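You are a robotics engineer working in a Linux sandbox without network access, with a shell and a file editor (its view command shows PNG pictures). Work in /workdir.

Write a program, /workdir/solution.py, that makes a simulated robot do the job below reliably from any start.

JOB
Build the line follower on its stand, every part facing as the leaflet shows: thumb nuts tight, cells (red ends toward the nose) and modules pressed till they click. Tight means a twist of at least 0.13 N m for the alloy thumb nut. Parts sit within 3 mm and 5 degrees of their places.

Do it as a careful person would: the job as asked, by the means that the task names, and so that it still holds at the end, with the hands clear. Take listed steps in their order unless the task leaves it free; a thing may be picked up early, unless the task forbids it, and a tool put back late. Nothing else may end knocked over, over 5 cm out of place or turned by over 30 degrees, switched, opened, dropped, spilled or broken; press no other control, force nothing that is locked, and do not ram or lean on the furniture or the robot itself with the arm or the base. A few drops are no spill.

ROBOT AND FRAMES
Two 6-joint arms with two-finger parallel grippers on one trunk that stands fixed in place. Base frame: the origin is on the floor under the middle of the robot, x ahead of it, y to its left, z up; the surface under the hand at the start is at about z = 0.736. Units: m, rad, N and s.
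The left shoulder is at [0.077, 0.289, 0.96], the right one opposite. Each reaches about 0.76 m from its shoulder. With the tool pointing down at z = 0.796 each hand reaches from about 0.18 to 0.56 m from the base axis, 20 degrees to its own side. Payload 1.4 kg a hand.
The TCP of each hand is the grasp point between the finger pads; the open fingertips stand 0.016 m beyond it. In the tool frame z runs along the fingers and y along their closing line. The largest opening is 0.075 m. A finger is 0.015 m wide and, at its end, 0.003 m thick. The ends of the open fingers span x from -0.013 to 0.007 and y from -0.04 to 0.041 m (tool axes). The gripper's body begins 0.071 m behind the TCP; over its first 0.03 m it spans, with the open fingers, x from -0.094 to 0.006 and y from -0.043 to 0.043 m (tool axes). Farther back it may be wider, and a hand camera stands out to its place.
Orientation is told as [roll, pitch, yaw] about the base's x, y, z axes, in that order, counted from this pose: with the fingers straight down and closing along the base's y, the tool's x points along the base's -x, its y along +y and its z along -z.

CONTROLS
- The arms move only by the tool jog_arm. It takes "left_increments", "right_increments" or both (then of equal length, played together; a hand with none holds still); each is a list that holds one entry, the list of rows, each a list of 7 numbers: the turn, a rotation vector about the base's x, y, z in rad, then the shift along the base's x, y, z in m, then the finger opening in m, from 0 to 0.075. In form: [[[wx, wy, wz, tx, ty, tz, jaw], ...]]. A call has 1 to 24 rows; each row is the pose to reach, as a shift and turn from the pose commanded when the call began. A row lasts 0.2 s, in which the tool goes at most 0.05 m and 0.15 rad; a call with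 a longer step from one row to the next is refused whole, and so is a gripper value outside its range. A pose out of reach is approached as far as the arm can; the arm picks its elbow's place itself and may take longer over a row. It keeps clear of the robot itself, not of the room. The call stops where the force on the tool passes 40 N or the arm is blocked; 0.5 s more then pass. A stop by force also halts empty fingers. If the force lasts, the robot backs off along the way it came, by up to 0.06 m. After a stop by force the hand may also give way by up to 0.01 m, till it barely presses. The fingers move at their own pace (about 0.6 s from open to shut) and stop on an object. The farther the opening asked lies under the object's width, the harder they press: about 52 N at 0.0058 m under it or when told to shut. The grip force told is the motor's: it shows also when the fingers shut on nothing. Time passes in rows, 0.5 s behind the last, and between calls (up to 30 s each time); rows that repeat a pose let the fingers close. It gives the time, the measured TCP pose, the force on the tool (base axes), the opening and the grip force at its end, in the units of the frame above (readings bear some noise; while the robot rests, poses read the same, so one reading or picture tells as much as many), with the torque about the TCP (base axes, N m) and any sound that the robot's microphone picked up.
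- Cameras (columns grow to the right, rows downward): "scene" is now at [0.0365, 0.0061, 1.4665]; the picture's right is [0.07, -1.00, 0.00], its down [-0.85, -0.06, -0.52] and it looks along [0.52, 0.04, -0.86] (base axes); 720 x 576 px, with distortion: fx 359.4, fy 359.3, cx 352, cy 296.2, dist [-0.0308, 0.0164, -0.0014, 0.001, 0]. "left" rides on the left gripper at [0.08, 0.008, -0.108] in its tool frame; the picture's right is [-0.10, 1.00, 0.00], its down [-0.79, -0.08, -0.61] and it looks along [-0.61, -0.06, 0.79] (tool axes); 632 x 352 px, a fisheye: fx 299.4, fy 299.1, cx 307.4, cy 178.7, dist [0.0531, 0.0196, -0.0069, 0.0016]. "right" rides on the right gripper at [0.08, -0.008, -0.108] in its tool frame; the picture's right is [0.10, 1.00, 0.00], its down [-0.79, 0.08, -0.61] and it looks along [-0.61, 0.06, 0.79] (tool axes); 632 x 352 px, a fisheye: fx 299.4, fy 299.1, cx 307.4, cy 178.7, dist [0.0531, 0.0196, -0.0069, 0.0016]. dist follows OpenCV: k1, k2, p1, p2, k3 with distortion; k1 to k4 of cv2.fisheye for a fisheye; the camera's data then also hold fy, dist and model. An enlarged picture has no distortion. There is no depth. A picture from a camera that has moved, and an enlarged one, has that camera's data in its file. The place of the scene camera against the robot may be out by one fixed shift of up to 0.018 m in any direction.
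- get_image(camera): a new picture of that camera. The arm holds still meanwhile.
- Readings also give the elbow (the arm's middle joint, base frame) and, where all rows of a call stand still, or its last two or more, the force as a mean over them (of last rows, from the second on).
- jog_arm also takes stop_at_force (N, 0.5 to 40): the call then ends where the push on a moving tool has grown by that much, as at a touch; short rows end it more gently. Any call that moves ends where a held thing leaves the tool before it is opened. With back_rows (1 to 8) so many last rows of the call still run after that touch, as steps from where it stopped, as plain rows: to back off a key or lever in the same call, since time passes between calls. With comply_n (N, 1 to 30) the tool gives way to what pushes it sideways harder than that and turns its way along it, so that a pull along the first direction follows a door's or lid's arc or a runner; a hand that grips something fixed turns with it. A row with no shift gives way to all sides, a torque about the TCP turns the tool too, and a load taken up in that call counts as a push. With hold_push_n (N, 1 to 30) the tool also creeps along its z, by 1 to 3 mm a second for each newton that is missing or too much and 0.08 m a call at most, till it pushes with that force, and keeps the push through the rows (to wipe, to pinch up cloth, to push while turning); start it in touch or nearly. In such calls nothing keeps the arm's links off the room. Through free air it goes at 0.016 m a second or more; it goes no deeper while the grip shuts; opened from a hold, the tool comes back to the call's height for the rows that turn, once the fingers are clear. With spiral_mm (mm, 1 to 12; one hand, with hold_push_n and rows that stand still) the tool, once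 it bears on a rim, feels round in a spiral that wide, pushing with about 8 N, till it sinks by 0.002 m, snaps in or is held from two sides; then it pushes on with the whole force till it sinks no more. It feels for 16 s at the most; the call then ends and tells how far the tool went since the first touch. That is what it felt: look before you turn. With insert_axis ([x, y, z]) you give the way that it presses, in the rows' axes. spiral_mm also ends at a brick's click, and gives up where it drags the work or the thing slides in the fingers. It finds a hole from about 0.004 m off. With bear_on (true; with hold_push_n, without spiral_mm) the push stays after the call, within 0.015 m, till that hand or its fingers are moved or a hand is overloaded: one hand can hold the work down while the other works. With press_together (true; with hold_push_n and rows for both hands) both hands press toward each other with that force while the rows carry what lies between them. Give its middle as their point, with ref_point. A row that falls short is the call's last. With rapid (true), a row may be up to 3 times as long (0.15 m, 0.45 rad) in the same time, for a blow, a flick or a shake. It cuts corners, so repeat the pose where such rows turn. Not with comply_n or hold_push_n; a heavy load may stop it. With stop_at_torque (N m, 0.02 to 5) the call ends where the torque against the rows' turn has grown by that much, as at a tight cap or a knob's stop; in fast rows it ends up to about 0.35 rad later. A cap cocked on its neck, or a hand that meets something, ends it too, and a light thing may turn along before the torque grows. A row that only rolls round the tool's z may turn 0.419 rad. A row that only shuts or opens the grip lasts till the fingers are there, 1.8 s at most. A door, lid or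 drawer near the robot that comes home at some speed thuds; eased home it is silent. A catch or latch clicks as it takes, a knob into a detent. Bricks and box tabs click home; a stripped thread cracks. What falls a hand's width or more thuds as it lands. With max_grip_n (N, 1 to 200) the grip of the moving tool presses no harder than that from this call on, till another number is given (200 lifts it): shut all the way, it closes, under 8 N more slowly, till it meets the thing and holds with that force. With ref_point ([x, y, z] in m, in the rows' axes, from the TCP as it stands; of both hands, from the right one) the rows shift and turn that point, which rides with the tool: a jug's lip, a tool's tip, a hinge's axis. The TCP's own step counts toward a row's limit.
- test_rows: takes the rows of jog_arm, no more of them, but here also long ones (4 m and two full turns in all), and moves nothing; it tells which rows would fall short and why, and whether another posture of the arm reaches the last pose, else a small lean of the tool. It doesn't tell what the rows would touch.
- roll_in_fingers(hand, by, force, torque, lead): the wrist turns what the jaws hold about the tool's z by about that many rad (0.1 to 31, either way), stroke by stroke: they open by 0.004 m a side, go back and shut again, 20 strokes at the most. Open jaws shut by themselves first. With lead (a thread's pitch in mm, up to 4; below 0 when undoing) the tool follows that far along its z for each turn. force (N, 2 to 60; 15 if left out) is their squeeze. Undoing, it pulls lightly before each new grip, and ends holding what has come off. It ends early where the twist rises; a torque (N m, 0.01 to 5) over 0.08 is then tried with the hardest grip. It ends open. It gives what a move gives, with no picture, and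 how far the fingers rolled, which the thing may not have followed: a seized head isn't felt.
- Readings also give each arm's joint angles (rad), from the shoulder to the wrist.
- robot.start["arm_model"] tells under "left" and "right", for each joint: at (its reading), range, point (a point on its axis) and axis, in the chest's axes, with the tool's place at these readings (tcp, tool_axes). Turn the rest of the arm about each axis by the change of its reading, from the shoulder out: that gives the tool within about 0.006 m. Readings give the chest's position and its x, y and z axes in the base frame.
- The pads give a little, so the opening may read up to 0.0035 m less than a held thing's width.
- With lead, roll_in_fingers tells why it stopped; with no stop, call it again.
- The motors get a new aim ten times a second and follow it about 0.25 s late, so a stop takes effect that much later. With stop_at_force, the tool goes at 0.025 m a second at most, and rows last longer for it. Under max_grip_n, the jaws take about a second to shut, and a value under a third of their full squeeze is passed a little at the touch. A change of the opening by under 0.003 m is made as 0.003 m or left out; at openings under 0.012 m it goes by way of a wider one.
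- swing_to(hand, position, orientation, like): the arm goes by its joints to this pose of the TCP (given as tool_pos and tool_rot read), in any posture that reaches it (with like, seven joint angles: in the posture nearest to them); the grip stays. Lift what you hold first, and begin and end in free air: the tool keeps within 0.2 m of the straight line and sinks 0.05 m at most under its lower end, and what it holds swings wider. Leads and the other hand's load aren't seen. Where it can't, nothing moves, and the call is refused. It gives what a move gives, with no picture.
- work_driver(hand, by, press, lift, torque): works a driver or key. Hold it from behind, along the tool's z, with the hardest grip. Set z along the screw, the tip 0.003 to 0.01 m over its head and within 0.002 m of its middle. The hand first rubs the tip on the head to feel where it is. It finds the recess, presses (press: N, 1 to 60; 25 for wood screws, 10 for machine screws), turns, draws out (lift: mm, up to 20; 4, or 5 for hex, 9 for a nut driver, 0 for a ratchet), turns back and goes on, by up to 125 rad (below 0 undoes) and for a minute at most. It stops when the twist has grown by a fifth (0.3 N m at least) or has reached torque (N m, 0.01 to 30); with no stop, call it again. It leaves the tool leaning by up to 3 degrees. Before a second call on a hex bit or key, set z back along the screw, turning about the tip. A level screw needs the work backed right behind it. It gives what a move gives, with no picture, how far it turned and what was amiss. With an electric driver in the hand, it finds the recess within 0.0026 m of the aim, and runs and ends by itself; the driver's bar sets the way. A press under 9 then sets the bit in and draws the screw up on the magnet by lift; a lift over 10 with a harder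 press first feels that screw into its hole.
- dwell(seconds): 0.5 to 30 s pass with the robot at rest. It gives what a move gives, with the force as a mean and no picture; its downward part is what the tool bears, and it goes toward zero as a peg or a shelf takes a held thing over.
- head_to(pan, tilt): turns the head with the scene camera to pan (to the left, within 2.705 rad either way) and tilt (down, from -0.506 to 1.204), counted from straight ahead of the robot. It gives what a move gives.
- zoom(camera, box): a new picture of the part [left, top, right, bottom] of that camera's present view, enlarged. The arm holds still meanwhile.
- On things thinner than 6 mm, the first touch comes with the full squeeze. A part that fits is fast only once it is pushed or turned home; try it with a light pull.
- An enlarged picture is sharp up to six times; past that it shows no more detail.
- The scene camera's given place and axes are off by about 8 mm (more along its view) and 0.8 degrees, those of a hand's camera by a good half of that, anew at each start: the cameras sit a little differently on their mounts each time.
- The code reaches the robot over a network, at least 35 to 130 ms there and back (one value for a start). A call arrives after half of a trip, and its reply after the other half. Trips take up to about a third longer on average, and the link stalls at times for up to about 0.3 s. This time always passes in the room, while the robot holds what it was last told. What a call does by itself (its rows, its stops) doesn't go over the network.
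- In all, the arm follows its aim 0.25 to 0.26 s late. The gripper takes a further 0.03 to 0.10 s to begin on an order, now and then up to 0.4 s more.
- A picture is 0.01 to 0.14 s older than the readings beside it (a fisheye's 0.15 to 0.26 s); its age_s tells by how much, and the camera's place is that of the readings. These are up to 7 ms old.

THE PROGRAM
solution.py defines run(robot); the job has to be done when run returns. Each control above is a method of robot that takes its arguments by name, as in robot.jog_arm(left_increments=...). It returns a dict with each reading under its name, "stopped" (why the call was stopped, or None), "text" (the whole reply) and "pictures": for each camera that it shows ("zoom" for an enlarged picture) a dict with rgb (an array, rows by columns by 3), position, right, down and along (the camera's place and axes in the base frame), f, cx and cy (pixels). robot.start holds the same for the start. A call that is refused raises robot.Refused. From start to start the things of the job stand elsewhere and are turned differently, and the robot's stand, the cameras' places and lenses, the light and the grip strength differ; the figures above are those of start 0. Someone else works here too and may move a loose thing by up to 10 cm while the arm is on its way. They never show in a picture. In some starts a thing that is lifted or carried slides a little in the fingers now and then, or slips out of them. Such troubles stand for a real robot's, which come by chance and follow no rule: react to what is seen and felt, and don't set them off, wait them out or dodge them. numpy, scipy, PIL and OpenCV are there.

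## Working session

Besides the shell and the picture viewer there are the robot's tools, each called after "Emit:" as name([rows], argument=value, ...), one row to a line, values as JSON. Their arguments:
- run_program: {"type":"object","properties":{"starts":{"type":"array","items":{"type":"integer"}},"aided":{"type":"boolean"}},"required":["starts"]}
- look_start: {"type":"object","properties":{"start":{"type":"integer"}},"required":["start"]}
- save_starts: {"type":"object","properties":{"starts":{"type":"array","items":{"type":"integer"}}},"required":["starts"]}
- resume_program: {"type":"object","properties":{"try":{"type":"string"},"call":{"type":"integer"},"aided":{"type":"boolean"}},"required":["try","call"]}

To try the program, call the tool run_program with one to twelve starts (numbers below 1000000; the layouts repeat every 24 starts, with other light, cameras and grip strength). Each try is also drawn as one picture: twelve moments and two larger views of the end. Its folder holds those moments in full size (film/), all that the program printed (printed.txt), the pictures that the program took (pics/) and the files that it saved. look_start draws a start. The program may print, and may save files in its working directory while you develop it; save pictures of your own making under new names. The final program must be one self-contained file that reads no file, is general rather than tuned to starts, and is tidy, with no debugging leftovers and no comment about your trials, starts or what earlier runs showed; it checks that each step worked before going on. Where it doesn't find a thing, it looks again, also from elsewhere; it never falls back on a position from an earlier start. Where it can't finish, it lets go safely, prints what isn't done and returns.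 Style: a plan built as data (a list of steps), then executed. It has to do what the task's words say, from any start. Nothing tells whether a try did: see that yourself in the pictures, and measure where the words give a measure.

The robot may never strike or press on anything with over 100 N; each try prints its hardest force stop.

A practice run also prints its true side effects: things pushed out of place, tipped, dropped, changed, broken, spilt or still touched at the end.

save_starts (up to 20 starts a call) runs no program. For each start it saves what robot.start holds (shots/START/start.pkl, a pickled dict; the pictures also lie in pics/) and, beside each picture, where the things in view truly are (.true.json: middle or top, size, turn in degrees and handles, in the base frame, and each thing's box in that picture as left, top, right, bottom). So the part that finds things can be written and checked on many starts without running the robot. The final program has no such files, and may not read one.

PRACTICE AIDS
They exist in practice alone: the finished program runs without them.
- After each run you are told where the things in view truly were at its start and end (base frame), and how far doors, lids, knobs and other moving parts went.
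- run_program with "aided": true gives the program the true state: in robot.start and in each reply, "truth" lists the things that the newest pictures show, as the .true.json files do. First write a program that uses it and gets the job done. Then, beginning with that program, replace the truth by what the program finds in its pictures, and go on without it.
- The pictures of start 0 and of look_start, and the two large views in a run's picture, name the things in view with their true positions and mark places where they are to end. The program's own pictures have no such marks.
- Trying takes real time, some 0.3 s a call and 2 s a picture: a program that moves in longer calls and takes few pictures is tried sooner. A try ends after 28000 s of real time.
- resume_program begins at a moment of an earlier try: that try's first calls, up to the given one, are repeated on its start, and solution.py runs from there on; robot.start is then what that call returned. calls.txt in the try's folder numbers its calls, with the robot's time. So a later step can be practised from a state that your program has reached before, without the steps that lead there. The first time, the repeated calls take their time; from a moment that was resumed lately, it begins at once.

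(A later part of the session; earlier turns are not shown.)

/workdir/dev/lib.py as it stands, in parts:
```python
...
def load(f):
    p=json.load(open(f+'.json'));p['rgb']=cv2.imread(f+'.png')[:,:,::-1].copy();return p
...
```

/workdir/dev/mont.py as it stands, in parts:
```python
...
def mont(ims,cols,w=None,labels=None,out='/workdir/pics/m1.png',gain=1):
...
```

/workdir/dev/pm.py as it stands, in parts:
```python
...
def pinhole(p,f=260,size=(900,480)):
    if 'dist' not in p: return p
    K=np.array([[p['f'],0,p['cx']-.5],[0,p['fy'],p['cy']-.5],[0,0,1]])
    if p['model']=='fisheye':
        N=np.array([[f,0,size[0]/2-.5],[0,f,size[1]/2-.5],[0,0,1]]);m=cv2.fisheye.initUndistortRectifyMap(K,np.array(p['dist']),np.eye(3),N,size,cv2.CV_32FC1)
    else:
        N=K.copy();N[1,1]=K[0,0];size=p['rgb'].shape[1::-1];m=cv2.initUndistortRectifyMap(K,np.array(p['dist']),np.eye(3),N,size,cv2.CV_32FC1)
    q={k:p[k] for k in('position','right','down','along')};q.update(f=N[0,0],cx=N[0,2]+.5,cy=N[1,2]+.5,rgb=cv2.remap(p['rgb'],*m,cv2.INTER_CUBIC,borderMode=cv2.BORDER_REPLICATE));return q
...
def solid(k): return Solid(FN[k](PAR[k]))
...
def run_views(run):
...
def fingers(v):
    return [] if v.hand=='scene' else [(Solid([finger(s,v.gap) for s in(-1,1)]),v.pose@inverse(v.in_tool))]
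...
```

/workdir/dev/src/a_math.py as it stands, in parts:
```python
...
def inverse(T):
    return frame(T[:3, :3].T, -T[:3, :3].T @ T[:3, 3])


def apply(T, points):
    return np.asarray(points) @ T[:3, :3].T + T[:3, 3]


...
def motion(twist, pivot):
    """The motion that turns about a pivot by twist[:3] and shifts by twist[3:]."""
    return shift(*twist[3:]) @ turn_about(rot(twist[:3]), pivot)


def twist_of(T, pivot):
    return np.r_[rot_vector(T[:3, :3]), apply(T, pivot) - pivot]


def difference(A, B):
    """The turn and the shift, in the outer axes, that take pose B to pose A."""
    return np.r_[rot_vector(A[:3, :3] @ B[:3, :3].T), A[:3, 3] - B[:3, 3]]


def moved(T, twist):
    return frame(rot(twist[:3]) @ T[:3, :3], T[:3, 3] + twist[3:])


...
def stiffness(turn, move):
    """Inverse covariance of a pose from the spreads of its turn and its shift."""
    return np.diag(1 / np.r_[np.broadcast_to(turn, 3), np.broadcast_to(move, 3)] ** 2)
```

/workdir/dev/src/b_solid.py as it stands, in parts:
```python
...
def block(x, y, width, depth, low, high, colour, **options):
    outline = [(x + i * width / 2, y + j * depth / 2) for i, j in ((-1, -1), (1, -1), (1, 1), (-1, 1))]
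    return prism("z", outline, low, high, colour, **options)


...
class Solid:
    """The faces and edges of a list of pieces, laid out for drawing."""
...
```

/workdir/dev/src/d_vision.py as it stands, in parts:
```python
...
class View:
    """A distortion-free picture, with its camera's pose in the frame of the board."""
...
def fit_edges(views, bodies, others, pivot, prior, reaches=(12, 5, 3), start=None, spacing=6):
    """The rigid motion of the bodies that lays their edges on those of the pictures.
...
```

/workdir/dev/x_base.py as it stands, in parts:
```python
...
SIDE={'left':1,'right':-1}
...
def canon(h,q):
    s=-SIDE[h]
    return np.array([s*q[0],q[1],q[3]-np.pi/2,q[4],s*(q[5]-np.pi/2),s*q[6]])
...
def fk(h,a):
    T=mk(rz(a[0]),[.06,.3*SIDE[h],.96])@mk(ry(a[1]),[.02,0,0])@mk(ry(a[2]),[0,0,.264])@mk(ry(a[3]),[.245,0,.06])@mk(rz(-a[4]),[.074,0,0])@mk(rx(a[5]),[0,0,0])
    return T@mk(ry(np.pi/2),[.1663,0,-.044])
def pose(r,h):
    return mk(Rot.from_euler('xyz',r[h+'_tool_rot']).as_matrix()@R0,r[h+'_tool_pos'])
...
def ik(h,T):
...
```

View /workdir/start0/pics/000_scene.png

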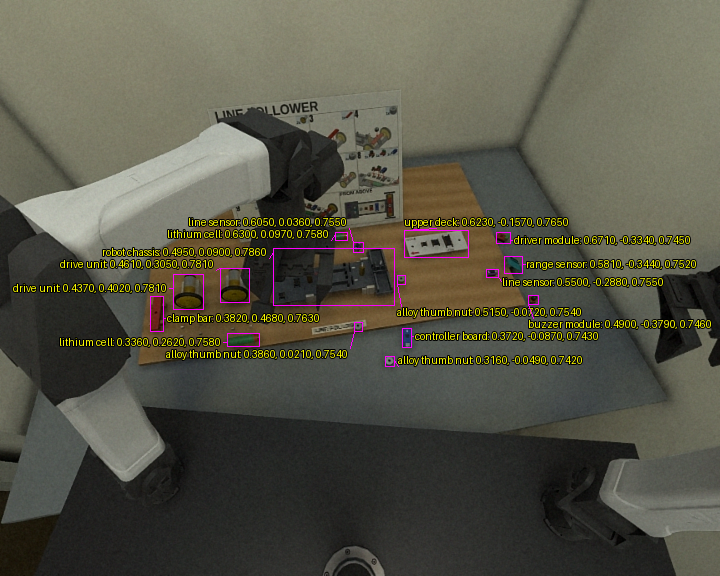

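```bash
cd /workdir; cat dev/mont.py dev/ba.py dev/t4.py; ls runs/004_start1/pics runs/006_start9/film; python3 -c "
import pickle
s=pickle.load(open('shots/0/start.pkl','rb'))
print(s.keys()); print(s['text'][:3000]); print(s['arm_model'])
"
```

```text
import sys,cv2,numpy as np,glob,os
def mont(ims,cols,w=None,labels=None,out='/workdir/pics/m1.png',gain=1):
    ims=[cv2.imread(i) if isinstance(i,str) else i for i in ims]
    w=w or ims[0].shape[1]
    ims=[cv2.resize(i,(w,int(round(i.shape[0]*w/i.shape[1]))),interpolation=cv2.INTER_AREA if w<i.shape[1] else cv2.INTER_CUBIC) for i in ims]
    h=max(i.shape[0] for i in ims);rows=-(-len(ims)//cols);M=np.zeros((rows*h,cols*w,3),'u1')
    for k,i in enumerate(ims):
        i=np.clip(i*float(gain),0,255).astype('u1')
        if labels: cv2.putText(i,str(labels[k]),(4,16),0,.55,(0,255,255),1,cv2.LINE_AA)
        M[k//cols*h:k//cols*h+i.shape[0],k%cols*w:(k%cols+1)*w]=i
    cv2.imwrite(out,M)
if __name__=='__main__':
    f=sys.argv[3:];mont(f,int(sys.argv[1]),int(sys.argv[2]),[os.path.basename(x)[:-4] for x in f])
from pm import *
def bundle(key,items,reaches=(8,6,4,3,3),fixed=(),sig=2.0,pose_prior=None,spacing=4,verbose=True,rest=None):
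    """items: list of dict(view,pose,others); refines PAR[key] and each pose (body pose, camera fixed)"""
    p=PAR[key];fn=FN[key];fn(p);names=[k for k in p if k not in fixed];start=np.array([p[k] for k in names]);n=len(names)
    for it in items: it['pose0']=it['pose'].copy()
    for reach in reaches:
        S=Solid(fn(p));D=[]
        for k in names:
            q=P(p);q[k]+=.01;D.append((Solid(fn(q)).corners-S.corners)/.01)
        D=np.array(D).reshape(n,len(S.corners),3)
        obs=[]
        for it in items:
            v=it['view'];ln=outline(v,[(S,it['pose'])],it['others'],spacing)
            if len(ln.points)<5: obs.append(None);continue
            off,like=edges_near(v,ln,reach);piv=apply(it['pose'],S.middle)
            Jp=sensitivity(v,ln.points,ln.normals,piv)
            dX=D[:,ln.ends[:,0]]*(1-ln.shares)[None,:,None]+D[:,ln.ends[:,1]]*ln.shares[None,:,None]
            Jm=np.einsum('knc,nc->nk',dX@it['pose'][:3,:3].T,Jp[:,3:])
            obs.append((ln,off,like,Jp,Jm,piv))
        x=np.zeros(n+6*len(items))
        for width in np.geomspace(.7*reach,max(.2*reach,.8),6):
            H=np.zeros((len(x),len(x)));g=np.zeros(len(x));cur=np.array([p[k] for k in names])
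            H[:n,:n]=np.eye(n)/sig**2;g[:n]=-(cur+x[:n]-start)/sig**2;res=[]
            for i,o in enumerate(obs):
                s=slice(n+6*i,n+6*i+6);K=stiffness(5*DEG,20*MM) if pose_prior is None else pose_prior
                H[s,s]+=K;g[s]-=K@(x[s]+difference(items[i]['pose'],items[i]['pose0']))
                if o is None: continue
                ln,off,like,Jp,Jm,piv=o;J=np.c_[Jm,Jp];idx=np.r_[:n,n+6*i:n+6*i+6]
                m,w=pick_edges(off,like,J@x[idx],width);w=w*ln.weights/max(width,1)**2
                H[np.ix_(idx,idx)]+=J.T@(J*w[:,None]);g[idx]+=J.T@(w*m);res.append((w@m**2,w.sum(),ln.weights.sum()))
            x+=np.linalg.solve(H,g)
        for k,d in zip(names,x): p[k]+=d
        for i,o in enumerate(obs):
            if o: items[i]['pose']=motion(x[n+6*i:n+6*i+6],o[5])@items[i]['pose']
    r=np.sum(res,0);sd=np.sqrt(np.diag(np.linalg.inv(H)))[:n]
    if verbose: print(key,'rms %.2f px, match %.2f'%(np.sqrt(r[0]/r[1]),r[1]/r[2]),' '.join('%s=%.2f%s'%(k,p[k],'?' if s>.15 else '') for k,s in zip(names,sd)))
from ba import *
import x_base as xb
L,B,V=run_views('006_start9');po=pickle.load(open('poses9b.pkl','rb'))
W={v.name:v for v in V};F=[]
for v in V:
    d=np.mean([difference(po[n],W[n].nominal) for n in po if W[n].hand==v.hand],0)
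    f=glob.glob('../runs/006_start9/pics/%03d_%s.png'%(int(v.name)-1,v.hand))[0][:-4]
    w=View(pinhole(load(f)),moved(v.nominal,d))
    for k in('name','hand','reading','nominal','in_tool','gap'): setattr(w,k,getattr(v,k))
    F.append(w)
body=Solid([block(-44,0,100,86,-110,-71,'finger')])
def occl(v): return fingers(v)+[(body,v.pose@inverse(v.in_tool))]
K=[(solid('kit'),np.eye(4))];good=[]
for w in F:
    f=locate_camera(w,K,occl(w)[1:],30,reaches=(8,5,3));w.match=f.match
print([round(w.match,2) for w in F])
items=[dict(view=w,pose=np.eye(4),others=occl(w)) for w in F if w.match>.35]
bundle('kit',items,reaches=(10,8,6,4,3),sig=8);save_par()
for it in items: it['view'].pose=inverse(it['pose'])@it['view'].pose
K=[(solid('kit'),np.eye(4))]
pickle.dump({w.name:(w.pose,w.match) for w in F},open('poses9w.pkl','wb'))
mont([overlay(w,K,occl(w),1) for w in F[2::14]],2)
runs/004_start1/pics:
000_left.json
000_left.png
000_right.json
000_right.png
000_scene.json
000_scene.png
001_zoom.json
001_zoom.png
002_zoom.json
002_zoom.png
003_zoom.json
003_zoom.png
004_zoom.json
004_zoom.png
005_zoom.json
005_zoom.png
006_zoom.json
006_zoom.png
007_zoom.json
007_zoom.png
008_zoom.json
008_zoom.png
009_zoom.json
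009_zoom.png

runs/006_start9/film:
00_0s.png
01_26s.png
02_52s.png
03_79s.png
04_107s.png
05_133s.png
06_173s.png
07_225s.png
08_282s.png
09_354s.png
10_439s.png
11_518s.png
dict_keys(['stopped', 'text', 'time', 'left_tool_pos', 'left_tool_rot', 'left_ft_force', 'left_wrist_torque', 'left_finger_gap', 'left_grasp_force', 'left_joint angles', 'left_elbow', 'right_tool_pos', 'right_tool_rot', 'right_ft_force', 'right_wrist_torque', 'right_finger_gap', 'right_grasp_force', 'right_joint angles', 'right_elbow', 'chest position', 'chest axes', 'head pan, tilt', 'pictures', 'arm_model'])
time: 0.0
left_tool_pos: [0.3112, 0.1163, 0.9829]
left_tool_rot: [-0.005, 0.0, -0.012]
left_ft_force: [-0.5, -0.1, -0.5]
left_wrist_torque: [-0.02, -0.01, 0.01]
left_finger_gap: 0.075
left_grasp_force: 0.0
left_joint angles: [0.555, 0.29, 0.0, 1.48, 1.37, 1.567, 0.545]
left_elbow: [0.1412, 0.25, 1.213]
right_tool_pos: [0.2631, -0.4598, 0.9806]
right_tool_rot: [0.003, 0.014, -0.012]
right_ft_force: [0.2, -0.2, -0.4]
right_wrist_torque: [0.02, 0.01, -0.01]
right_finger_gap: 0.075
right_grasp_force: 0.0
right_joint angles: [-0.572, 0.096, 0.0, 1.724, 1.333, 1.574, -0.56]
right_elbow: [0.0979, -0.3251, 1.223]
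chest position: [-0.0001, 0.0, 0.9599]
chest axes: [[1.0, 0.0, 0.0], [0.0, 1.0, 0.0], [0.0, 0.0, 1.0]]
head pan, tilt: [0.073, 1.028]
{'left': {'at': [0.55554, 0.29025, 0.0, 1.47952, 1.37026, 1.56678, 0.54384], 'range': [[-2.58309, 3.01942], [-1.53589, 2.05949], [0.0, 0.0], [0.03491, 3.05433], [-1.53589, 1.53589], [0.03491, 3.10669], [-2.05949, 2.05949]], 'point': [[0.06, 0.3, -0.0409], [0.077, 0.2894, 0.0], [0.077, 0.2894, 0.0], [0.1412, 0.2496, 0.253], [0.3553, 0.1167, 0.2634], [0.389, 0.0958, 0.1894], [0.3554, 0.1165, 0.1541]], 'axis': [[0.0, 0.0, -1.0], [0.5274, 0.8496, 0.0], [0.0, 0.0, 0.0], [0.5274, 0.8496, 0.0], [0.5274, 0.8496, 0.0], [0.8496, -0.5274, 0.0017], [0.0007, 0.0044, 1.0]], 'slides': [False, False, False, False, False, False, False], 'tcp': [0.3113, 0.1164, 0.0231], 'tool_axes': [[-0.9999, 0.0117, 0.0006], [0.0117, 0.9999, -0.0044], [-0.0007, -0.0044, -1.0]]}, 'right': {'at': [-0.57282, 0.09634, 0.0, 1.72456, 1.33378, 1.57464, -0.56077], 'range': [[-2.58309, 3.01942], [-1.53589, 2.05949], [0.0, 0.0], [0.03491, 3.05433], [-1.53589, 1.53589], [0.03491, 3.10669], [-2.05949, 2.05949]], 'point': [[0.06, -0.3, -0.0409], [0.0768, -0.3108, 0.0], [0.0768, -0.3108, 0.0], [0.0982, -0.3246, 0.2628], [0.3101, -0.4613, 0.2603], [0.3425, -0.4822, 0.1858], [0.3088, -0.4606, 0.151]], 'axis': [[0.0, 0.0, 1.0], [0.542, 0.8404, 0.0], [0.0, 0.0, 0.0], [0.542, 0.8404, 0.0], [0.542, 0.8404, 0.0], [-0.8403, 0.542, 0.0131], [-0.0131, 0.0039, -0.9999]], 'slides': [False, False, False, False, False, False, False], 'tcp': [0.2631, -0.4596, 0.0206], 'tool_axes': [[-0.9998, 0.012, 0.0132], [0.0121, 0.9999, 0.0038], [-0.0131, 0.0039, -0.9999]]}}
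```

```bash
cd /workdir/dev; cat > k1.py <<'E'
from pm import *
import x_base as xb
from scipy.optimize import least_squares
L,B,V=run_views('006_start9');W=pickle.load(open('poses9w.pkl','rb'))
def chain(h,a):
    mk,rx,ry,rz=xb.mk,xb.rx,xb.ry,xb.rz
    Ts=[mk(rz(a[0]),[.06,.3*xb.SIDE[h],.96])]
    for M in (mk(ry(a[1]),[.02,0,0]),mk(ry(a[2]),[0,0,.264]),mk(ry(a[3]),[.245,0,.06]),mk(rz(-a[4]),[.074,0,0]),mk(rx(a[5]),[0,0,0])): Ts.append(Ts[-1]@M)
    return Ts
AX=np.array([[0,0,1],[0,1,0],[0,1,0],[0,1,0],[0,0,-1],[1,0,0]])
def grav(h,a):
    Ts=chain(h,a);com=[[0,0,0],[0,0,.13],[.125,0,.055],[.05,0,0],[.01,0,0],[.07,0,-.02]];m=[.15,1.14,.69,.46,.37,.9]
    C=[apply(T,c) for T,c in zip(Ts,com)]
    return np.array([sum(np.cross(C[k]-Ts[j][:3,3],[0,0,-9.81*m[k]]) for k in range(j,6))@(Ts[j][:3,:3]@AX[j]) for j in range(6)])
D=[]
prev={}
hist={h:[] for h in xb.SIDE}
for v in V:
    P,m=W[v.name]
    if m<.42: continue
    a=xb.ik(v.hand,xb.pose(v.reading,v.hand))
    if a is None: a=xb.canon(v.hand,v.reading[v.hand+'_joint angles'])
    D.append((v.hand,a,grav(v.hand,a),v.in_tool,P,v.name))
print(len(D))
def resid(x,feat,show=False):
    Bp=moved(B,x[:6]);out=[]
    for h,a,t,C,P,n in D:
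        y=x[6:].reshape(2,-1)[int(h=='right')]
        d=y[6:12].copy()
        if 'c' in feat: d+=y[12:18]*t
        if 'b' in feat: d+=y[18:24]*np.tanh(t/.03)
        if 's' in feat: d+=y[24:30]*a
        if 'e' in feat: d+=y[30:36]*np.sin(a)+y[36:42]*np.cos(a)
        T=inverse(Bp)@xb.fk(h,a+d)@moved(C,y[:6])
        e=difference(P,T);
        piv=P[:3,3]+P[:3,2]*.15
        e=twist_of(P@inverse(T),piv)
        out.append(np.r_[e[:3]/DEG/.2,e[3:]/MM/.5])
    return np.array(out)
for feat in ['','c','b','cb','s','cbs','cbe']:
    f=lambda x:np.r_[resid(x,feat).ravel(),x[6:]/.1]
    r=least_squares(f,np.zeros(6+2*42),loss='soft_l1');e=resid(r.x,feat)
    print(feat,'rms deg',np.median(abs(e[:,:3]),0)*.2*1.48,'mm',np.median(abs(e[:,3:]),0)*.5*1.48)
    if feat in('','cb','cbs'):
      print(' board',r.x[:6]*1000)
      for y in r.x[6:].reshape(2,-1): print(np.array2string(y[:30].reshape(-1,6)*1000,precision=1))
E
python3 k1.py
```

```text
73
 rms deg [0.2455 0.2392 0.1549] mm [0.9163 1.2703 0.8238]
 board [ -1.0632   2.7432 -42.3734   1.8828 -17.6072   0.3932]
[[   7.3   -5.1   23.6   -3.8    4.2   -6.3]
 [ -40.6   -1.1   20.1 -102.5    2.6   39.3]
 [  -0.    -0.     0.    -0.    -0.    -0. ]
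 [  -0.     0.    -0.    -0.     0.    -0. ]
 [   0.     0.     0.     0.    -0.     0. ]]
[[ -0.1  -7.1 -45.4  -5.2  -5.4   2.9]
 [-39.5  13.2 -13.8  47.1 -18.3 -22. ]
 [  0.    0.    0.    0.    0.    0. ]
 [  0.    0.    0.    0.    0.    0. ]
 [  0.    0.    0.    0.    0.    0. ]]
c rms deg [0.1415 0.1614 0.1446] mm [1.0947 1.1104 0.6261]
b rms deg [0.1697 0.215  0.1448] mm [0.8846 1.1516 0.793 ]
cb rms deg [0.1335 0.14   0.1391] mm [1.0888 1.0996 0.5913]
 board [ -0.2033   2.8382 -39.3012   1.0746 -16.185   -0.7899]
[[   6.7   -3.1   26.5   -3.7    4.7   -6.4]
 [ -38.9  -25.1   39.2 -111.9    2.2   35.4]
 [   0.     3.7   -7.8    4.3    2.7   16.2]
 [  -0.   -25.1   39.2   -0.1    0.6   -0.8]
 [  -0.     0.     0.     0.    -0.     0. ]]
[[ -0.5  -2.2 -40.8  -5.3  -4.8   4.6]
 [-36.9   4.8  -6.6  47.5 -18.8 -27.1]
 [ -0.    0.1  -0.1  11.4  15.4 -28.8]
 [ -0.    4.8  -6.6   1.3   0.2   0.4]
 [  0.    0.    0.    0.    0.    0. ]]
s rms deg [0.1605 0.1538 0.1733] mm [1.0288 1.2602 0.5266]
cbs rms deg [0.1275 0.1477 0.162 ] mm [1.128  0.9571 0.48  ]
 board [  0.1977   2.5642 -30.863    0.2722 -12.1308  -0.3708]
[[  6.4  -7.   29.2  -4.6   4.7  -4.1]
 [-28.9  -9.5   6.9 -51.5   1.9  31.5]
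 [ -0.   -3.9   7.8 -36.5 -24.3  79.2]
 [ -0.   -9.5   6.9   0.1   1.8  -4.3]
 [ 10.3  37.2 -18.3 -51.7 -16.1  -0.9]]
[[ -0.2  -1.6 -41.2  -5.1  -4.9   3.5]
 [-28.1   3.6  -5.6  25.4 -18.9 -27. ]
 [  0.    0.8  -1.5  24.1   4.6 -57.4]
 [  0.    3.6  -5.6   0.7   2.7   0.8]
 [ -3.3   2.    9.6  20.7  -4.4  -0.6]]
cbe rms deg [0.1402 0.1407 0.1429] mm [0.7586 0.7447 0.486 ]
```

```bash
cd /workdir/dev; cat > k2.py <<'E'
exec(open('k1.py').read().split('def resid')[0])
for t in L[0][2]['truth']:
    if t['name'] in('upper deck','clamp bar','drive unit','robot chassis'): print(t)
print(B)
def resid(x,feat,show=False):
    Bp=moved(B,x[:6]);out=[]
    for h,a,t,C,P,n in D:
        y=x[6:].reshape(2,-1)[int(h=='right')]
        d=y[6:12].copy()
        if 'c' in feat: d+=y[12:18]*t*.2
        if 'b' in feat: d+=y[18:24]*np.tanh(t/.03)*.2
        if 's' in feat: d+=y[24:30]*a
        if 'e' in feat: d+=y[30:36]*np.sin(a)+y[36:42]*np.cos(a)
        F=xb.fk(h,a+d)
        if 'B' in feat: F=motion(y[42:48],np.array([.06,.3*xb.SIDE[h],.96]))@F
        T=inverse(Bp)@F@moved(C,y[:6]*[1,1,1,.5,.5,.5])
        piv=P[:3,3]+P[:3,2]*.15
        e=twist_of(P@inverse(T),piv)
        out.append(np.r_[e[:3]/DEG/.15,e[3:]/MM/.4])
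    return np.array(out)
for feat in ['','B','cB','cbB','s','cbs','e','cbe','cbeB']:
    f=lambda x:np.r_[resid(x,feat).ravel(),x[6:]/.05,x[:6]/[.001,.001,.003,.001,.001,.001]]
    r=least_squares(f,np.zeros(6+2*48),loss='soft_l1');e=resid(r.x,feat)
    print(feat,'cost %.0f'%r.cost,'rms deg',np.median(abs(e[:,:3]),0)*.15*1.48,'mm',np.median(abs(e[:,3:]),0)*.4*1.48)
    if feat in('B','cB','e'):
      print(' board',r.x[:6]*1000)
      for y in r.x[6:].reshape(2,-1): y=y.reshape(-1,6);print(np.array2string(y[abs(y).max(1)>1e-5]*1000,precision=1))
E
python3 k2.py
```

```text
73
{'name': 'drive unit', 'centre': [0.533, 0.276, 0.791], 'size': [0.06, 0.066, 0.06], 'yaw': -90.0, 'tilt': 9, 'foot_top_z': [0.757, 0.826]}
{'name': 'drive unit', 'centre': [0.534, 0.176, 0.791], 'size': [0.06, 0.066, 0.06], 'yaw': -90.0, 'tilt': 9, 'foot_top_z': [0.757, 0.826]}
{'name': 'clamp bar', 'centre': [0.495, 0.352, 0.774], 'size': [0.018, 0.084, 0.006], 'yaw': -90.0, 'tilt': 0, 'foot_top_z': [0.771, 0.777]}
{'name': 'upper deck', 'centre': [0.584, -0.312, 0.775], 'size': [0.148, 0.058, 0.009], 'yaw': -90.0, 'tilt': 0, 'foot_top_z': [0.771, 0.78]}
[[ 0.0093  1.      0.      0.5175]
 [-1.      0.0093  0.     -0.0414]
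 [ 0.      0.      1.      0.7585]
 [ 0.      0.      0.      1.    ]]
 cost 638 rms deg [0.2364 0.2296 0.1568] mm [0.9776 1.3507 0.7541]
B cost 500 rms deg [0.2409 0.137  0.1607] mm [1.0998 1.0833 0.5008]
 board [-0.0035  0.0013 -0.046   0.0038  0.0015 -0.0047]
[[   7.5   -6.    32.1   -8.7   10.3   -9.5]
 [   2.5   27.8   54.1 -158.3    4.9   33.2]
 [   1.3   -8.7    2.4  -19.4   -3.1   18.8]]
[[  0.3  -7.1 -37.2 -10.   -9.2   4.1]
 [  0.2   3.9 -19.4  57.8 -19.4 -32.4]
 [ -0.9   1.8   0.2   8.6  -0.7  -6. ]]
cB cost 431 rms deg [0.1221 0.1285 0.1545] mm [1.0875 1.0846 0.5389]
 board [-0.002   0.002  -0.0504  0.0032  0.002  -0.0021]
[[   6.3   -3.3   32.5   -8.2    9.7   -9.5]
 [   3.3  -15.3   47.8 -139.7    3.5   35. ]
 [   0.    11.5    2.2   -4.8   38.1   13.2]
 [  -0.    -6.1    3.3  -17.9   -4.2   11.2]]
[[  0.2  -3.3 -35.9 -10.4  -8.7   7.2]
 [  0.4  -7.8  -7.1  59.3 -19.6 -33.3]
 [ -0.    3.9 -10.7  69.8  55.4 -46.7]
 [ -1.2   0.3   0.4   9.   -0.8  -5.6]]
cbB cost 427 rms deg [0.1171 0.1168 0.1448] mm [1.0639 1.0215 0.5652]
s cost 515 rms deg [0.1693 0.1525 0.1814] mm [1.0292 1.2528 0.5005]
cbs cost 451 rms deg [0.1431 0.1424 0.18  ] mm [1.1088 1.0249 0.5087]
e cost 455 rms deg [0.1615 0.1354 0.1377] mm [0.8169 0.8761 0.5148]
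 board [ -0.0667   1.7827 -34.2943  -0.2767 -13.6956   1.8868]
[[   6.    -3.8   27.2   -9.1    8.5  -10.6]
 [ -14.7   85.4   14.5 -134.6   -2.4   34.6]
 [  13.1  -51.9  -11.2   19.7   -3.4   -1.2]
 [ -18.  -111.9   38.9   21.6    4.4   -2.5]]
[[ -0.3  -4.7 -40.2 -11.   -9.5   8.2]
 [-46.3 -55.6  22.7  38.3 -25.3 -27.4]
 [  1.7  33.9  -1.    4.  -10.5  -0.9]
 [ 15.6  54.9 -41.7  22.7   6.7   0.7]]
cbe cost 412 rms deg [0.1403 0.1291 0.1527] mm [0.7767 0.6814 0.4429]
cbeB cost 359 rms deg [0.0946 0.1161 0.1223] mm [0.6716 0.724  0.4803]
```

```bash
cd /workdir/dev; cat > k3.py <<'E'
exec(open('k1.py').read().split('D=[]')[0])
# per-view information and last motion
hist={h:[xb.canon(h,L[0][2][h+'_joint angles'])] for h in xb.SIDE};sg={h:np.zeros(6) for h in xb.SIDE};S=[]
for n,k,r,_ in L[1:]:
    if 'left_tool_pos' in r:
        for h in xb.SIDE:
            a=xb.canon(h,r[h+'_joint angles']);d=a-hist[h][-1];hist[h].append(a);sg[h]=np.where(abs(d)>.004,np.sign(d),sg[h])
    if n=='zoom': S.append(sg[k['camera']].copy())
body=Solid([block(-44,0,100,86,-110,-71,'finger')])
def occl(v): return fingers(v)+[(body,v.pose@inverse(v.in_tool))]
K=[(solid('kit'),np.eye(4))];D=[]
for v,s in zip(V,S):
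    P,m=W[v.name]
    if m<.42: continue
    f=glob.glob('../runs/006_start9/pics/%03d_%s.png'%(int(v.name)-1,v.hand))[0][:-4]
    w=View(pinhole(load(f)),P)
    for k in('name','hand','reading','nominal','in_tool','gap'): setattr(w,k,getattr(v,k))
    piv=P[:3,3]+P[:3,2]*.15
    ft=fit_edges([w],K,occl(w),piv,stiffness(3*DEG,10*MM),(3,3));P=inverse(ft.motion)@P
    a=xb.ik(v.hand,xb.pose(v.reading,v.hand));aj=xb.canon(v.hand,v.reading[v.hand+'_joint angles'])
    if a is None: a=aj
    C=np.linalg.inv(ft.certainty)
    D.append((v.hand,a,grav(v.hand,a),v.in_tool,P,v.name,C,s,v.nominal))
    if len(D)%8==0: print(v.name,np.sqrt(np.diag(C))*[1/DEG,1/DEG,1/DEG,1000,1000,1000],ft.match,(a-aj)*1000, v.in_tool[:3,3]*1000)
pickle.dump((B,D),open('cal9.pkl','wb'))
E
python3 k3.py; cat > k4.py <<'E'
from pm import *
import x_base as xb
from scipy.optimize import least_squares
B,D=pickle.load(open('cal9.pkl','rb'))
Ls=[np.linalg.inv(np.linalg.cholesky(d[6]*1+np.diag(np.r_[[.03*DEG]*3,[.1*MM]*3]**2))) for d in D]
def resid(x,feat,raw=False):
    Bp=moved(B,x[:6]);out=[]
    for (h,a,t,C,P,n,_,s,N),Lw in zip(D,Ls):
        y=x[6:].reshape(2,-1)[int(h=='right')]
        d=y[6:12].copy()
        if 'c' in feat: d+=y[12:18]*t*.2
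        if 'b' in feat: d+=y[18:24]*np.tanh(t/.03)*.2
        if 's' in feat: d+=y[24:30]*a
        if 'e' in feat: d+=y[30:36]*np.sin(a)+y[36:42]*np.cos(a)
        if 'm' in feat: d+=y[48:54]*s
        F=xb.fk(h,a+d)
        if 'B' in feat: F=motion(y[42:48],np.array([.06,.3*xb.SIDE[h],.96]))@F
        T=inverse(Bp)@F@moved(C,y[:6]*[1,1,1,.5,.5,.5])
        piv=P[:3,3]+P[:3,2]*.15
        e=twist_of(P@inverse(T),piv)
        out.append(np.r_[e[:3]/DEG,e[3:]/MM] if raw else Lw@e)
    return np.array(out)
for feat in ['','m','mc','mcb','ms','me','mB','mcB']:
    f=lambda x:np.r_[resid(x,feat).ravel(),x[6:]/.05,x[:6]/[.001,.001,.003,.001,.001,.001]]
    r=least_squares(f,np.zeros(6+2*54),loss='soft_l1');e=resid(r.x,feat,True)
    print(feat,'cost %.0f'%r.cost,'rms deg, mm',np.median(abs(e),0)*1.48)
    if feat in('mc','mcB','me'):
      print(' board',r.x[:6]*1000)
      for y in r.x[6:].reshape(2,-1): y=y.reshape(-1,6);print(np.array2string(y[abs(y).max(1)>1e-5]*1000,precision=1))
E
python3 k4.py
```

```text
040 [0.0452 0.0329 0.0293 0.1229 0.0933 0.1044] 0.7055220871551445 [-0.7497  0.8574 -1.1522  1.5285 -0.61   -0.786 ] [  78.8747    9.7232 -107.8523]
085 [0.0475 0.0274 0.0213 0.1345 0.1099 0.124 ] 0.6203950151214991 [ 0.5356  0.4101 -1.6419  0.3884 -0.1314 -0.6182] [  79.2844   10.0416 -107.6913]
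157 [0.0402 0.047  0.0258 0.1044 0.1096 0.1722] 0.5581278820117516 [-0.1393  1.3871 -1.865   0.64   -0.4077 -0.3735] [  79.3288    9.3258 -107.6163]
197 [0.0638 0.0453 0.022  0.1273 0.145  0.1513] 0.6628676151050061 [-0.3301  0.4875 -0.5831  0.7435  0.7359  0.2954] [  80.4371   -7.5442 -108.0351]
233 [0.0743 0.0521 0.0252 0.156  0.1279 0.1376] 0.6495563327393152 [-0.4035  0.0853 -2.2225  0.9647 -0.8372  0.781 ] [  80.2146   -7.516  -108.4168]
283 [0.0852 0.0802 0.0365 0.1501 0.1654 0.2535] 0.6147815922160202 [-0.5258  1.7868 -2.9764  1.1322 -0.9576  0.2294] [  80.4064   -7.5388 -108.2946]
326 [0.0977 0.0482 0.0415 0.4982 0.1409 0.4858] 0.6197153482745341 [-0.0342  2.2542 -2.4161  1.9807 -0.5418  0.1543] [  80.6485   -7.889  -108.2244]
368 [0.0626 0.0467 0.0355 0.2317 0.1419 0.3017] 0.7090237728171028 [-0.8098  1.1081 -0.9879  1.3799  0.0102  0.3625] [  80.3027   -7.5831 -108.3292]
411 [0.0916 0.0397 0.033  0.3295 0.256  0.4041] 0.6279092804852021 [-0.0577  0.2032 -1.5995  0.04    1.2402 -0.0645] [  80.4792   -7.4185 -108.3641]
 cost 1953 rms deg, mm [0.2227 0.2306 0.158  1.3462 1.2573 1.2799]
m cost 1668 rms deg, mm [0.2419 0.1976 0.0964 0.8411 1.2611 1.2336]
mc cost 1344 rms deg, mm [0.1161 0.1214 0.101  0.8213 0.9576 0.5912]
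 board [ -0.7253   3.5177 -37.647   -0.0857 -15.4678   0.427 ]
[[   6.1   -3.1   28.2   -8.2    8.8   -9.8]
 [ -36.5  -64.9   94.2 -109.1    2.4   33.9]
 [   0.    21.   -48.5   27.5   32.    84.1]
 [  -2.6    0.6    0.    -2.4   -1.    -1.4]]
[[  0.1  -3.6 -34.  -10.   -8.5   8.6]
 [-35.8   4.6 -11.2  50.9 -19.  -33.3]
 [ -0.    2.   -3.1  67.8  54.7  13.8]
 [ -1.8   0.1   0.1  -0.3  -1.6  -0.6]]
mcb cost 1330 rms deg, mm [0.1428 0.1215 0.1066 0.8882 0.884  0.6254]
ms cost 1358 rms deg, mm [0.1587 0.1354 0.0981 0.7577 1.2096 0.6671]
me cost 1171 rms deg, mm [0.1483 0.0966 0.0896 0.6549 0.8318 0.56  ]
 board [ -0.4742   1.9977 -38.3292   0.9325 -15.6509   0.2875]
[[   5.9   -3.7   36.7   -9.2   11.2   -7.4]
 [ -37.8  130.4  -15.2 -125.1   13.7   25.8]
 [   0.1  -71.1   -6.3   21.4   -2.9   -1. ]
 [   1.3 -142.5   53.5   17.1  -11.9   -1.9]
 [  -2.7    0.5    0.5    0.8   -1.    -0.4]]
[[  0.2  -5.8 -36.3 -10.4  -9.1   7.6]
 [-44.3 -42.6  19.4  32.1 -17.5 -31.7]
 [ -1.1  27.8  -1.8   6.6  -4.3  -0.3]
 [  8.6  49.  -38.3  21.4  -1.4   1.4]
 [ -1.8  -0.1   0.1  -1.1  -1.8  -0.4]]
mB cost 1427 rms deg, mm [0.1888 0.0986 0.1127 1.0294 0.7599 0.5916]
mcB cost 1163 rms deg, mm [0.1163 0.0637 0.0957 0.6397 0.7247 0.7271]
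 board [-0.003   0.0028 -0.0443  0.0022  0.0017 -0.0003]
[[   5.6   -3.    32.7   -8.8   10.4   -7.2]
 [   2.8  -39.1   90.3 -136.     5.6   33.3]
 [   0.    15.6  -30.2   36.6   33.4   77.3]
 [   2.5   -5.3    2.8  -15.7   -3.9    8.8]
 [  -2.4    0.3    0.1   -0.4   -1.2   -2. ]]
[[  0.5  -4.8 -29.   -9.8  -7.4   6.8]
 [ -0.1 -15.5   1.3  63.6 -19.8 -40.2]
 [ -0.    6.1 -19.7  71.9  30.8  -9.7]
 [ -0.8  -0.9  -0.1   9.8  -0.4  -7.9]
 [ -1.9   0.4   0.2  -0.8  -1.7  -0.6]]
```

```bash
cd /workdir/dev; cat > k5.py <<'E'
from pm import *
import x_base as xb
B,D=pickle.load(open('cal9.pkl','rb'))
exec('def chain'+open('k1.py').read().split('def chain')[1].split('def grav')[0])
Ls=[np.linalg.inv(np.linalg.cholesky(d[6]*1+np.diag(np.r_[[.03*DEG]*3,[.1*MM]*3]**2))) for d in D]
def tw(w,at,v,piv): return np.r_[w,np.cross(w,piv-at)+v]
def feats(h,a,t,C,s,piv):
    Ts=[inverse(B)@T for T in chain(h,a)];F=inverse(B)@xb.fk(h,a);K=F@C;o={};Z=np.zeros(3)
    for j in range(6):
        w=Ts[j][:3,:3]@AX[j];J=tw(w,Ts[j][:3,3],Z,piv)
        o['off%d'%j]=J;o['grav%d'%j]=J*t[j];o['back%d'%j]=J*s[j];o['gb%d'%j]=J*np.tanh(t[j]/.03);o['scale%d'%j]=J*a[j]
        o['sin%d'%j]=J*np.sin(a[j]);o['cos%d'%j]=J*np.cos(a[j]);o['sin2_%d'%j]=J*np.sin(2*a[j]);o['cos2_%d'%j]=J*np.cos(2*a[j])
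        o['tcprot%d'%j]=tw(w,F[:3,3],Z,piv)
        for k in range(3):
            o['len%d%s'%(j,'xyz'[k])]=tw(Z,Z,Ts[j][:3,k],piv);o['tw%d%s'%(j,'xyz'[k])]=tw(Ts[j][:3,k],Ts[j][:3,3],Z,piv)
    for k in range(3):
        o['camr'+'xyz'[k]]=tw(K[:3,k],K[:3,3],Z,piv);o['camt'+'xyz'[k]]=tw(Z,Z,K[:3,k],piv)
        e=inverse(B)[:3,k];o['baset'+'xyz'[k]]=tw(Z,Z,e,piv);o['baser'+'xyz'[k]]=tw(e,Ts[0][:3,3],Z,piv);o['wrot'+'xyz'[k]]=tw(e,F[:3,3],Z,piv)
    o['fscale']=tw(Z,Z,K[:3,2]*(K[2,3]/-K[2,2]),piv)
    return o,K
for hand in('left','right'):
    A=[];y=[];raw=[]
    from scipy.optimize import least_squares
    DD=[(d,Lw) for d,Lw in zip(D,Ls) if d[0]==hand]
    def res(x): return np.concatenate([Lw@twist_of(d[4]@inverse(inverse(B)@xb.fk(hand,d[1]+x[:6])@moved(d[3],x[6:])),d[4][:3,3]+d[4][:3,2]*.15) for d,Lw in DD])
    x0=least_squares(lambda x:np.r_[res(x),x/.05],np.zeros(12),loss='soft_l1').x
    for (h,a,t,C,P,n,_,s,N),Lw in DD:
        piv=P[:3,3]+P[:3,2]*.15;o,K=feats(h,a+x0[:6],t,moved(C,x0[6:]),s,piv);names=list(o)
        A.append(Lw@np.array(list(o.values())).T);y.append(Lw@twist_of(P@inverse(K),piv));raw.append((np.array(list(o.values())).T,twist_of(P@inverse(K),piv)))
    A=np.vstack(A);y=np.concatenate(y)
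    sel=[names.index(k) for k in names if k[:3] in('off','cam')]
    def solve(sel):
        w=np.ones(len(y))
        for _ in range(6):
            M=A[:,sel]*w[:,None];x=np.linalg.solve(M.T@A[:,sel]+np.eye(len(sel))/.1**2,M.T@y);e=y-A[:,sel]@x;w=1/np.sqrt(1+e*e/2)
        return np.sum(2*(np.sqrt(1+e*e/2)-1)),x
    print(hand,len(DD),solve(sel)[0],x0*1000)
    for it in range(9):
        c=sorted((solve(sel+[k])[0],k) for k in range(len(names)) if k not in sel)
        sel.append(c[0][1]);x=solve(sel)[1];e=np.array([r-J[:,sel]@x for J,r in raw])
        print(' ',[(names[k],round(v)) for v,k in c[:4]],'%.1f'%(x[-1]*1000),np.round(np.median(abs(e),0)*1.48*np.r_[[1/DEG]*3,[1000]*3],2))
    print({names[k]:round(v*1000,1) for k,v in zip(sel,x.tolist())})
E
python3 k5.py
```

```text
left 25 2433.8310334430653 [ -10.8362  -52.5056  120.1551 -146.4533   -1.9617   28.4271    8.4905   -5.091    22.1543   -3.8498    3.1816   -9.0657]
  [('basetx', 1390), ('sin2_2', 1808), ('len2x', 1829), ('len2z', 1829)] -15.2 [0.25 0.25 0.16 1.32 2.99 2.12]
  [('cos1', 1147), ('len0z', 1157), ('basetz', 1157), ('cos2_1', 1160)] -34.4 [0.19 0.19 0.17 1.81 2.69 1.1 ]
  [('basety', 934), ('len1z', 1007), ('len0y', 1015), ('len1y', 1015)] -5.8 [0.16 0.13 0.09 1.12 1.88 0.78]
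  [('back0', 842), ('sin2_3', 892), ('cos3', 898), ('scale3', 903)] -2.4 [0.16 0.16 0.13 1.03 1.79 0.91]
  [('sin2_3', 786), ('cos3', 796), ('scale3', 802), ('len0z', 806)] 16.4 [0.16 0.13 0.14 1.01 1.91 0.84]
  [('back4', 770), ('tw3x', 772), ('baserx', 772), ('tw3z', 773)] -1.2 [0.17 0.14 0.14 0.89 1.92 0.73]
  [('tw3x', 755), ('baserx', 757), ('cos2_1', 758), ('back5', 759)] -5.9 [0.17 0.15 0.15 0.88 1.57 0.78]
  [('len0z', 744), ('basetz', 744), ('len0x', 744), ('len1z', 744)] 4.6 [0.19 0.13 0.13 0.79 1.33 0.83]
  [('wroty', 723), ('tw2z', 726), ('tw1x', 726), ('fscale', 727)] -5.7 [0.2  0.1  0.12 0.75 1.25 0.78]
{'off0': 14.3, 'off1': 68.2, 'off2': -66.7, 'off3': 11.8, 'off4': 5.3, 'off5': 88.1, 'camrx': 0.4, 'camtx': -7.4, 'camry': 45.1, 'camty': -2.9, 'camrz': -52.0, 'camtz': 4.6, 'basetx': -15.1, 'cos1': -32.6, 'basety': -2.9, 'back0': -2.6, 'sin2_3': 9.3, 'back4': -2.0, 'tw3x': -7.4, 'len0z': 8.2, 'wroty': -5.7}
right 48 2325.014268006001 [ -3.6826  34.2696 -59.9579  65.5412 -18.7665 -18.7785   1.6261  -7.4271 -54.0082  -5.3757  -7.4388   5.9749]
  [('basetx', 1317), ('len2z', 1928), ('len2x', 1928), ('len0x', 1949)] 7.3 [0.22 0.19 0.19 1.15 0.69 0.81]
  [('gb3', 1160), ('grav3', 1177), ('back0', 1193), ('len0z', 1228)] 2.9 [0.17 0.17 0.2  1.33 0.9  0.71]
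  [('back0', 1049), ('sin2_4', 1101), ('sin4', 1102), ('scale4', 1102)] -1.6 [0.17 0.18 0.12 0.99 0.6  0.68]
  [('len0x', 957), ('len3z', 973), ('len4z', 973), ('back4', 975)] -3.1 [0.19 0.15 0.11 0.55 0.87 0.81]
  [('back4', 856), ('sin2_4', 882), ('grav4', 883), ('sin4', 887)] -2.3 [0.18 0.11 0.09 0.6  0.72 0.7 ]
  [('sin2_2', 819), ('len0z', 821), ('basetz', 821), ('len2z', 821)] 3.1 [0.25 0.13 0.09 0.66 0.69 0.74]
  [('tw1z', 782), ('tw1x', 786), ('grav3', 788), ('len2x', 796)] -3.9 [0.23 0.11 0.09 0.59 0.67 0.74]
  [('grav3', 749), ('grav2', 758), ('back3', 763), ('len2x', 764)] 6.1 [0.19 0.09 0.09 0.61 0.6  0.64]
  [('sin3', 684), ('cos2_3', 686), ('grav4', 709), ('scale3', 721)] 23.7 [0.16 0.09 0.09 0.55 0.5  0.58]
{'off0': 4.7, 'off1': -12.7, 'off2': 36.5, 'off3': -40.8, 'off4': -2.7, 'off5': -31.2, 'camrx': 1.1, 'camtx': 4.9, 'camry': -19.6, 'camty': 2.0, 'camrz': 27.0, 'camtz': -2.7, 'basetx': 10.2, 'gb3': 0.8, 'back0': -2.2, 'len0x': -4.5, 'back4': -2.2, 'sin2_2': 3.6, 'tw1z': -4.0, 'grav3': 13.2, 'sin3': 23.7}
```

```bash
cd /workdir/dev; python3 - <<'E'
from pm import *
ims=[cv2.imread(f'../shots/{s}/pics/000_{h}.png') for s,h in ((1,'left'),(2,'right'))]
mont(ims,1,1264,gain=1.5)
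import pickle
for s in range(24):
    t=json.load(open(f'../shots/{s}/pics/000_scene.true.json'))
    t=t if isinstance(t,list) else t.get('things',t)
    c=json.load(open(f'../shots/{s}/pics/000_scene.json'))
    print(s,[x['tilt'] for x in t if x['name']=='range sensor'],np.round(c['position'],2),round(c['f']),end=' | ')
E
```

```text
0 [80] [0.04 0.01 1.47] 359 | 1 [90] [ 0.14 -0.09  1.87] 562 | 2 [90] [0.24 0.48 1.68] 760 | 3 [90] [0.21 0.5  1.57] 544 | 4 [90] [ 0.07 -0.32  1.71] 608 | 5 [90] [-0.02  0.39  1.66] 594 | 6 [90] [0.26 0.16 1.82] 714 | 7 [90] [0.19 0.14 1.83] 593 | 8 [90] [ 0.2  -0.09  1.87] 577 | 9 [112] [ 0.21 -0.04  1.87] 589 | 10 [90] [ 0.17 -0.23  1.87] 702 | 11 [90] [0.33 0.59 1.65] 606 | 12 [90] [0.04 0.03 1.47] 344 | 13 [90] [0.1  0.42 1.63] 729 | 14 [114] [-0.04 -0.48  1.7 ] 649 | 15 [118] [-0.03  0.74  1.46] 640 | 16 [90] [0.32 0.62 1.59] 607 | 17 [90] [ 0.13 -0.12  1.86] 582 | 18 [90] [ 0.09 -0.38  1.71] 560 | 19 [78] [-0.09 -0.08  2.11] 760 | 20 [90] [0.13 0.21 1.85] 636 | 21 [90] [ 0.14 -0.41  1.68] 711 | 22 [90] [ 0.27 -0.19  1.82] 687 | 23 [130] [0.04 0.   1.47] 384 | 
```

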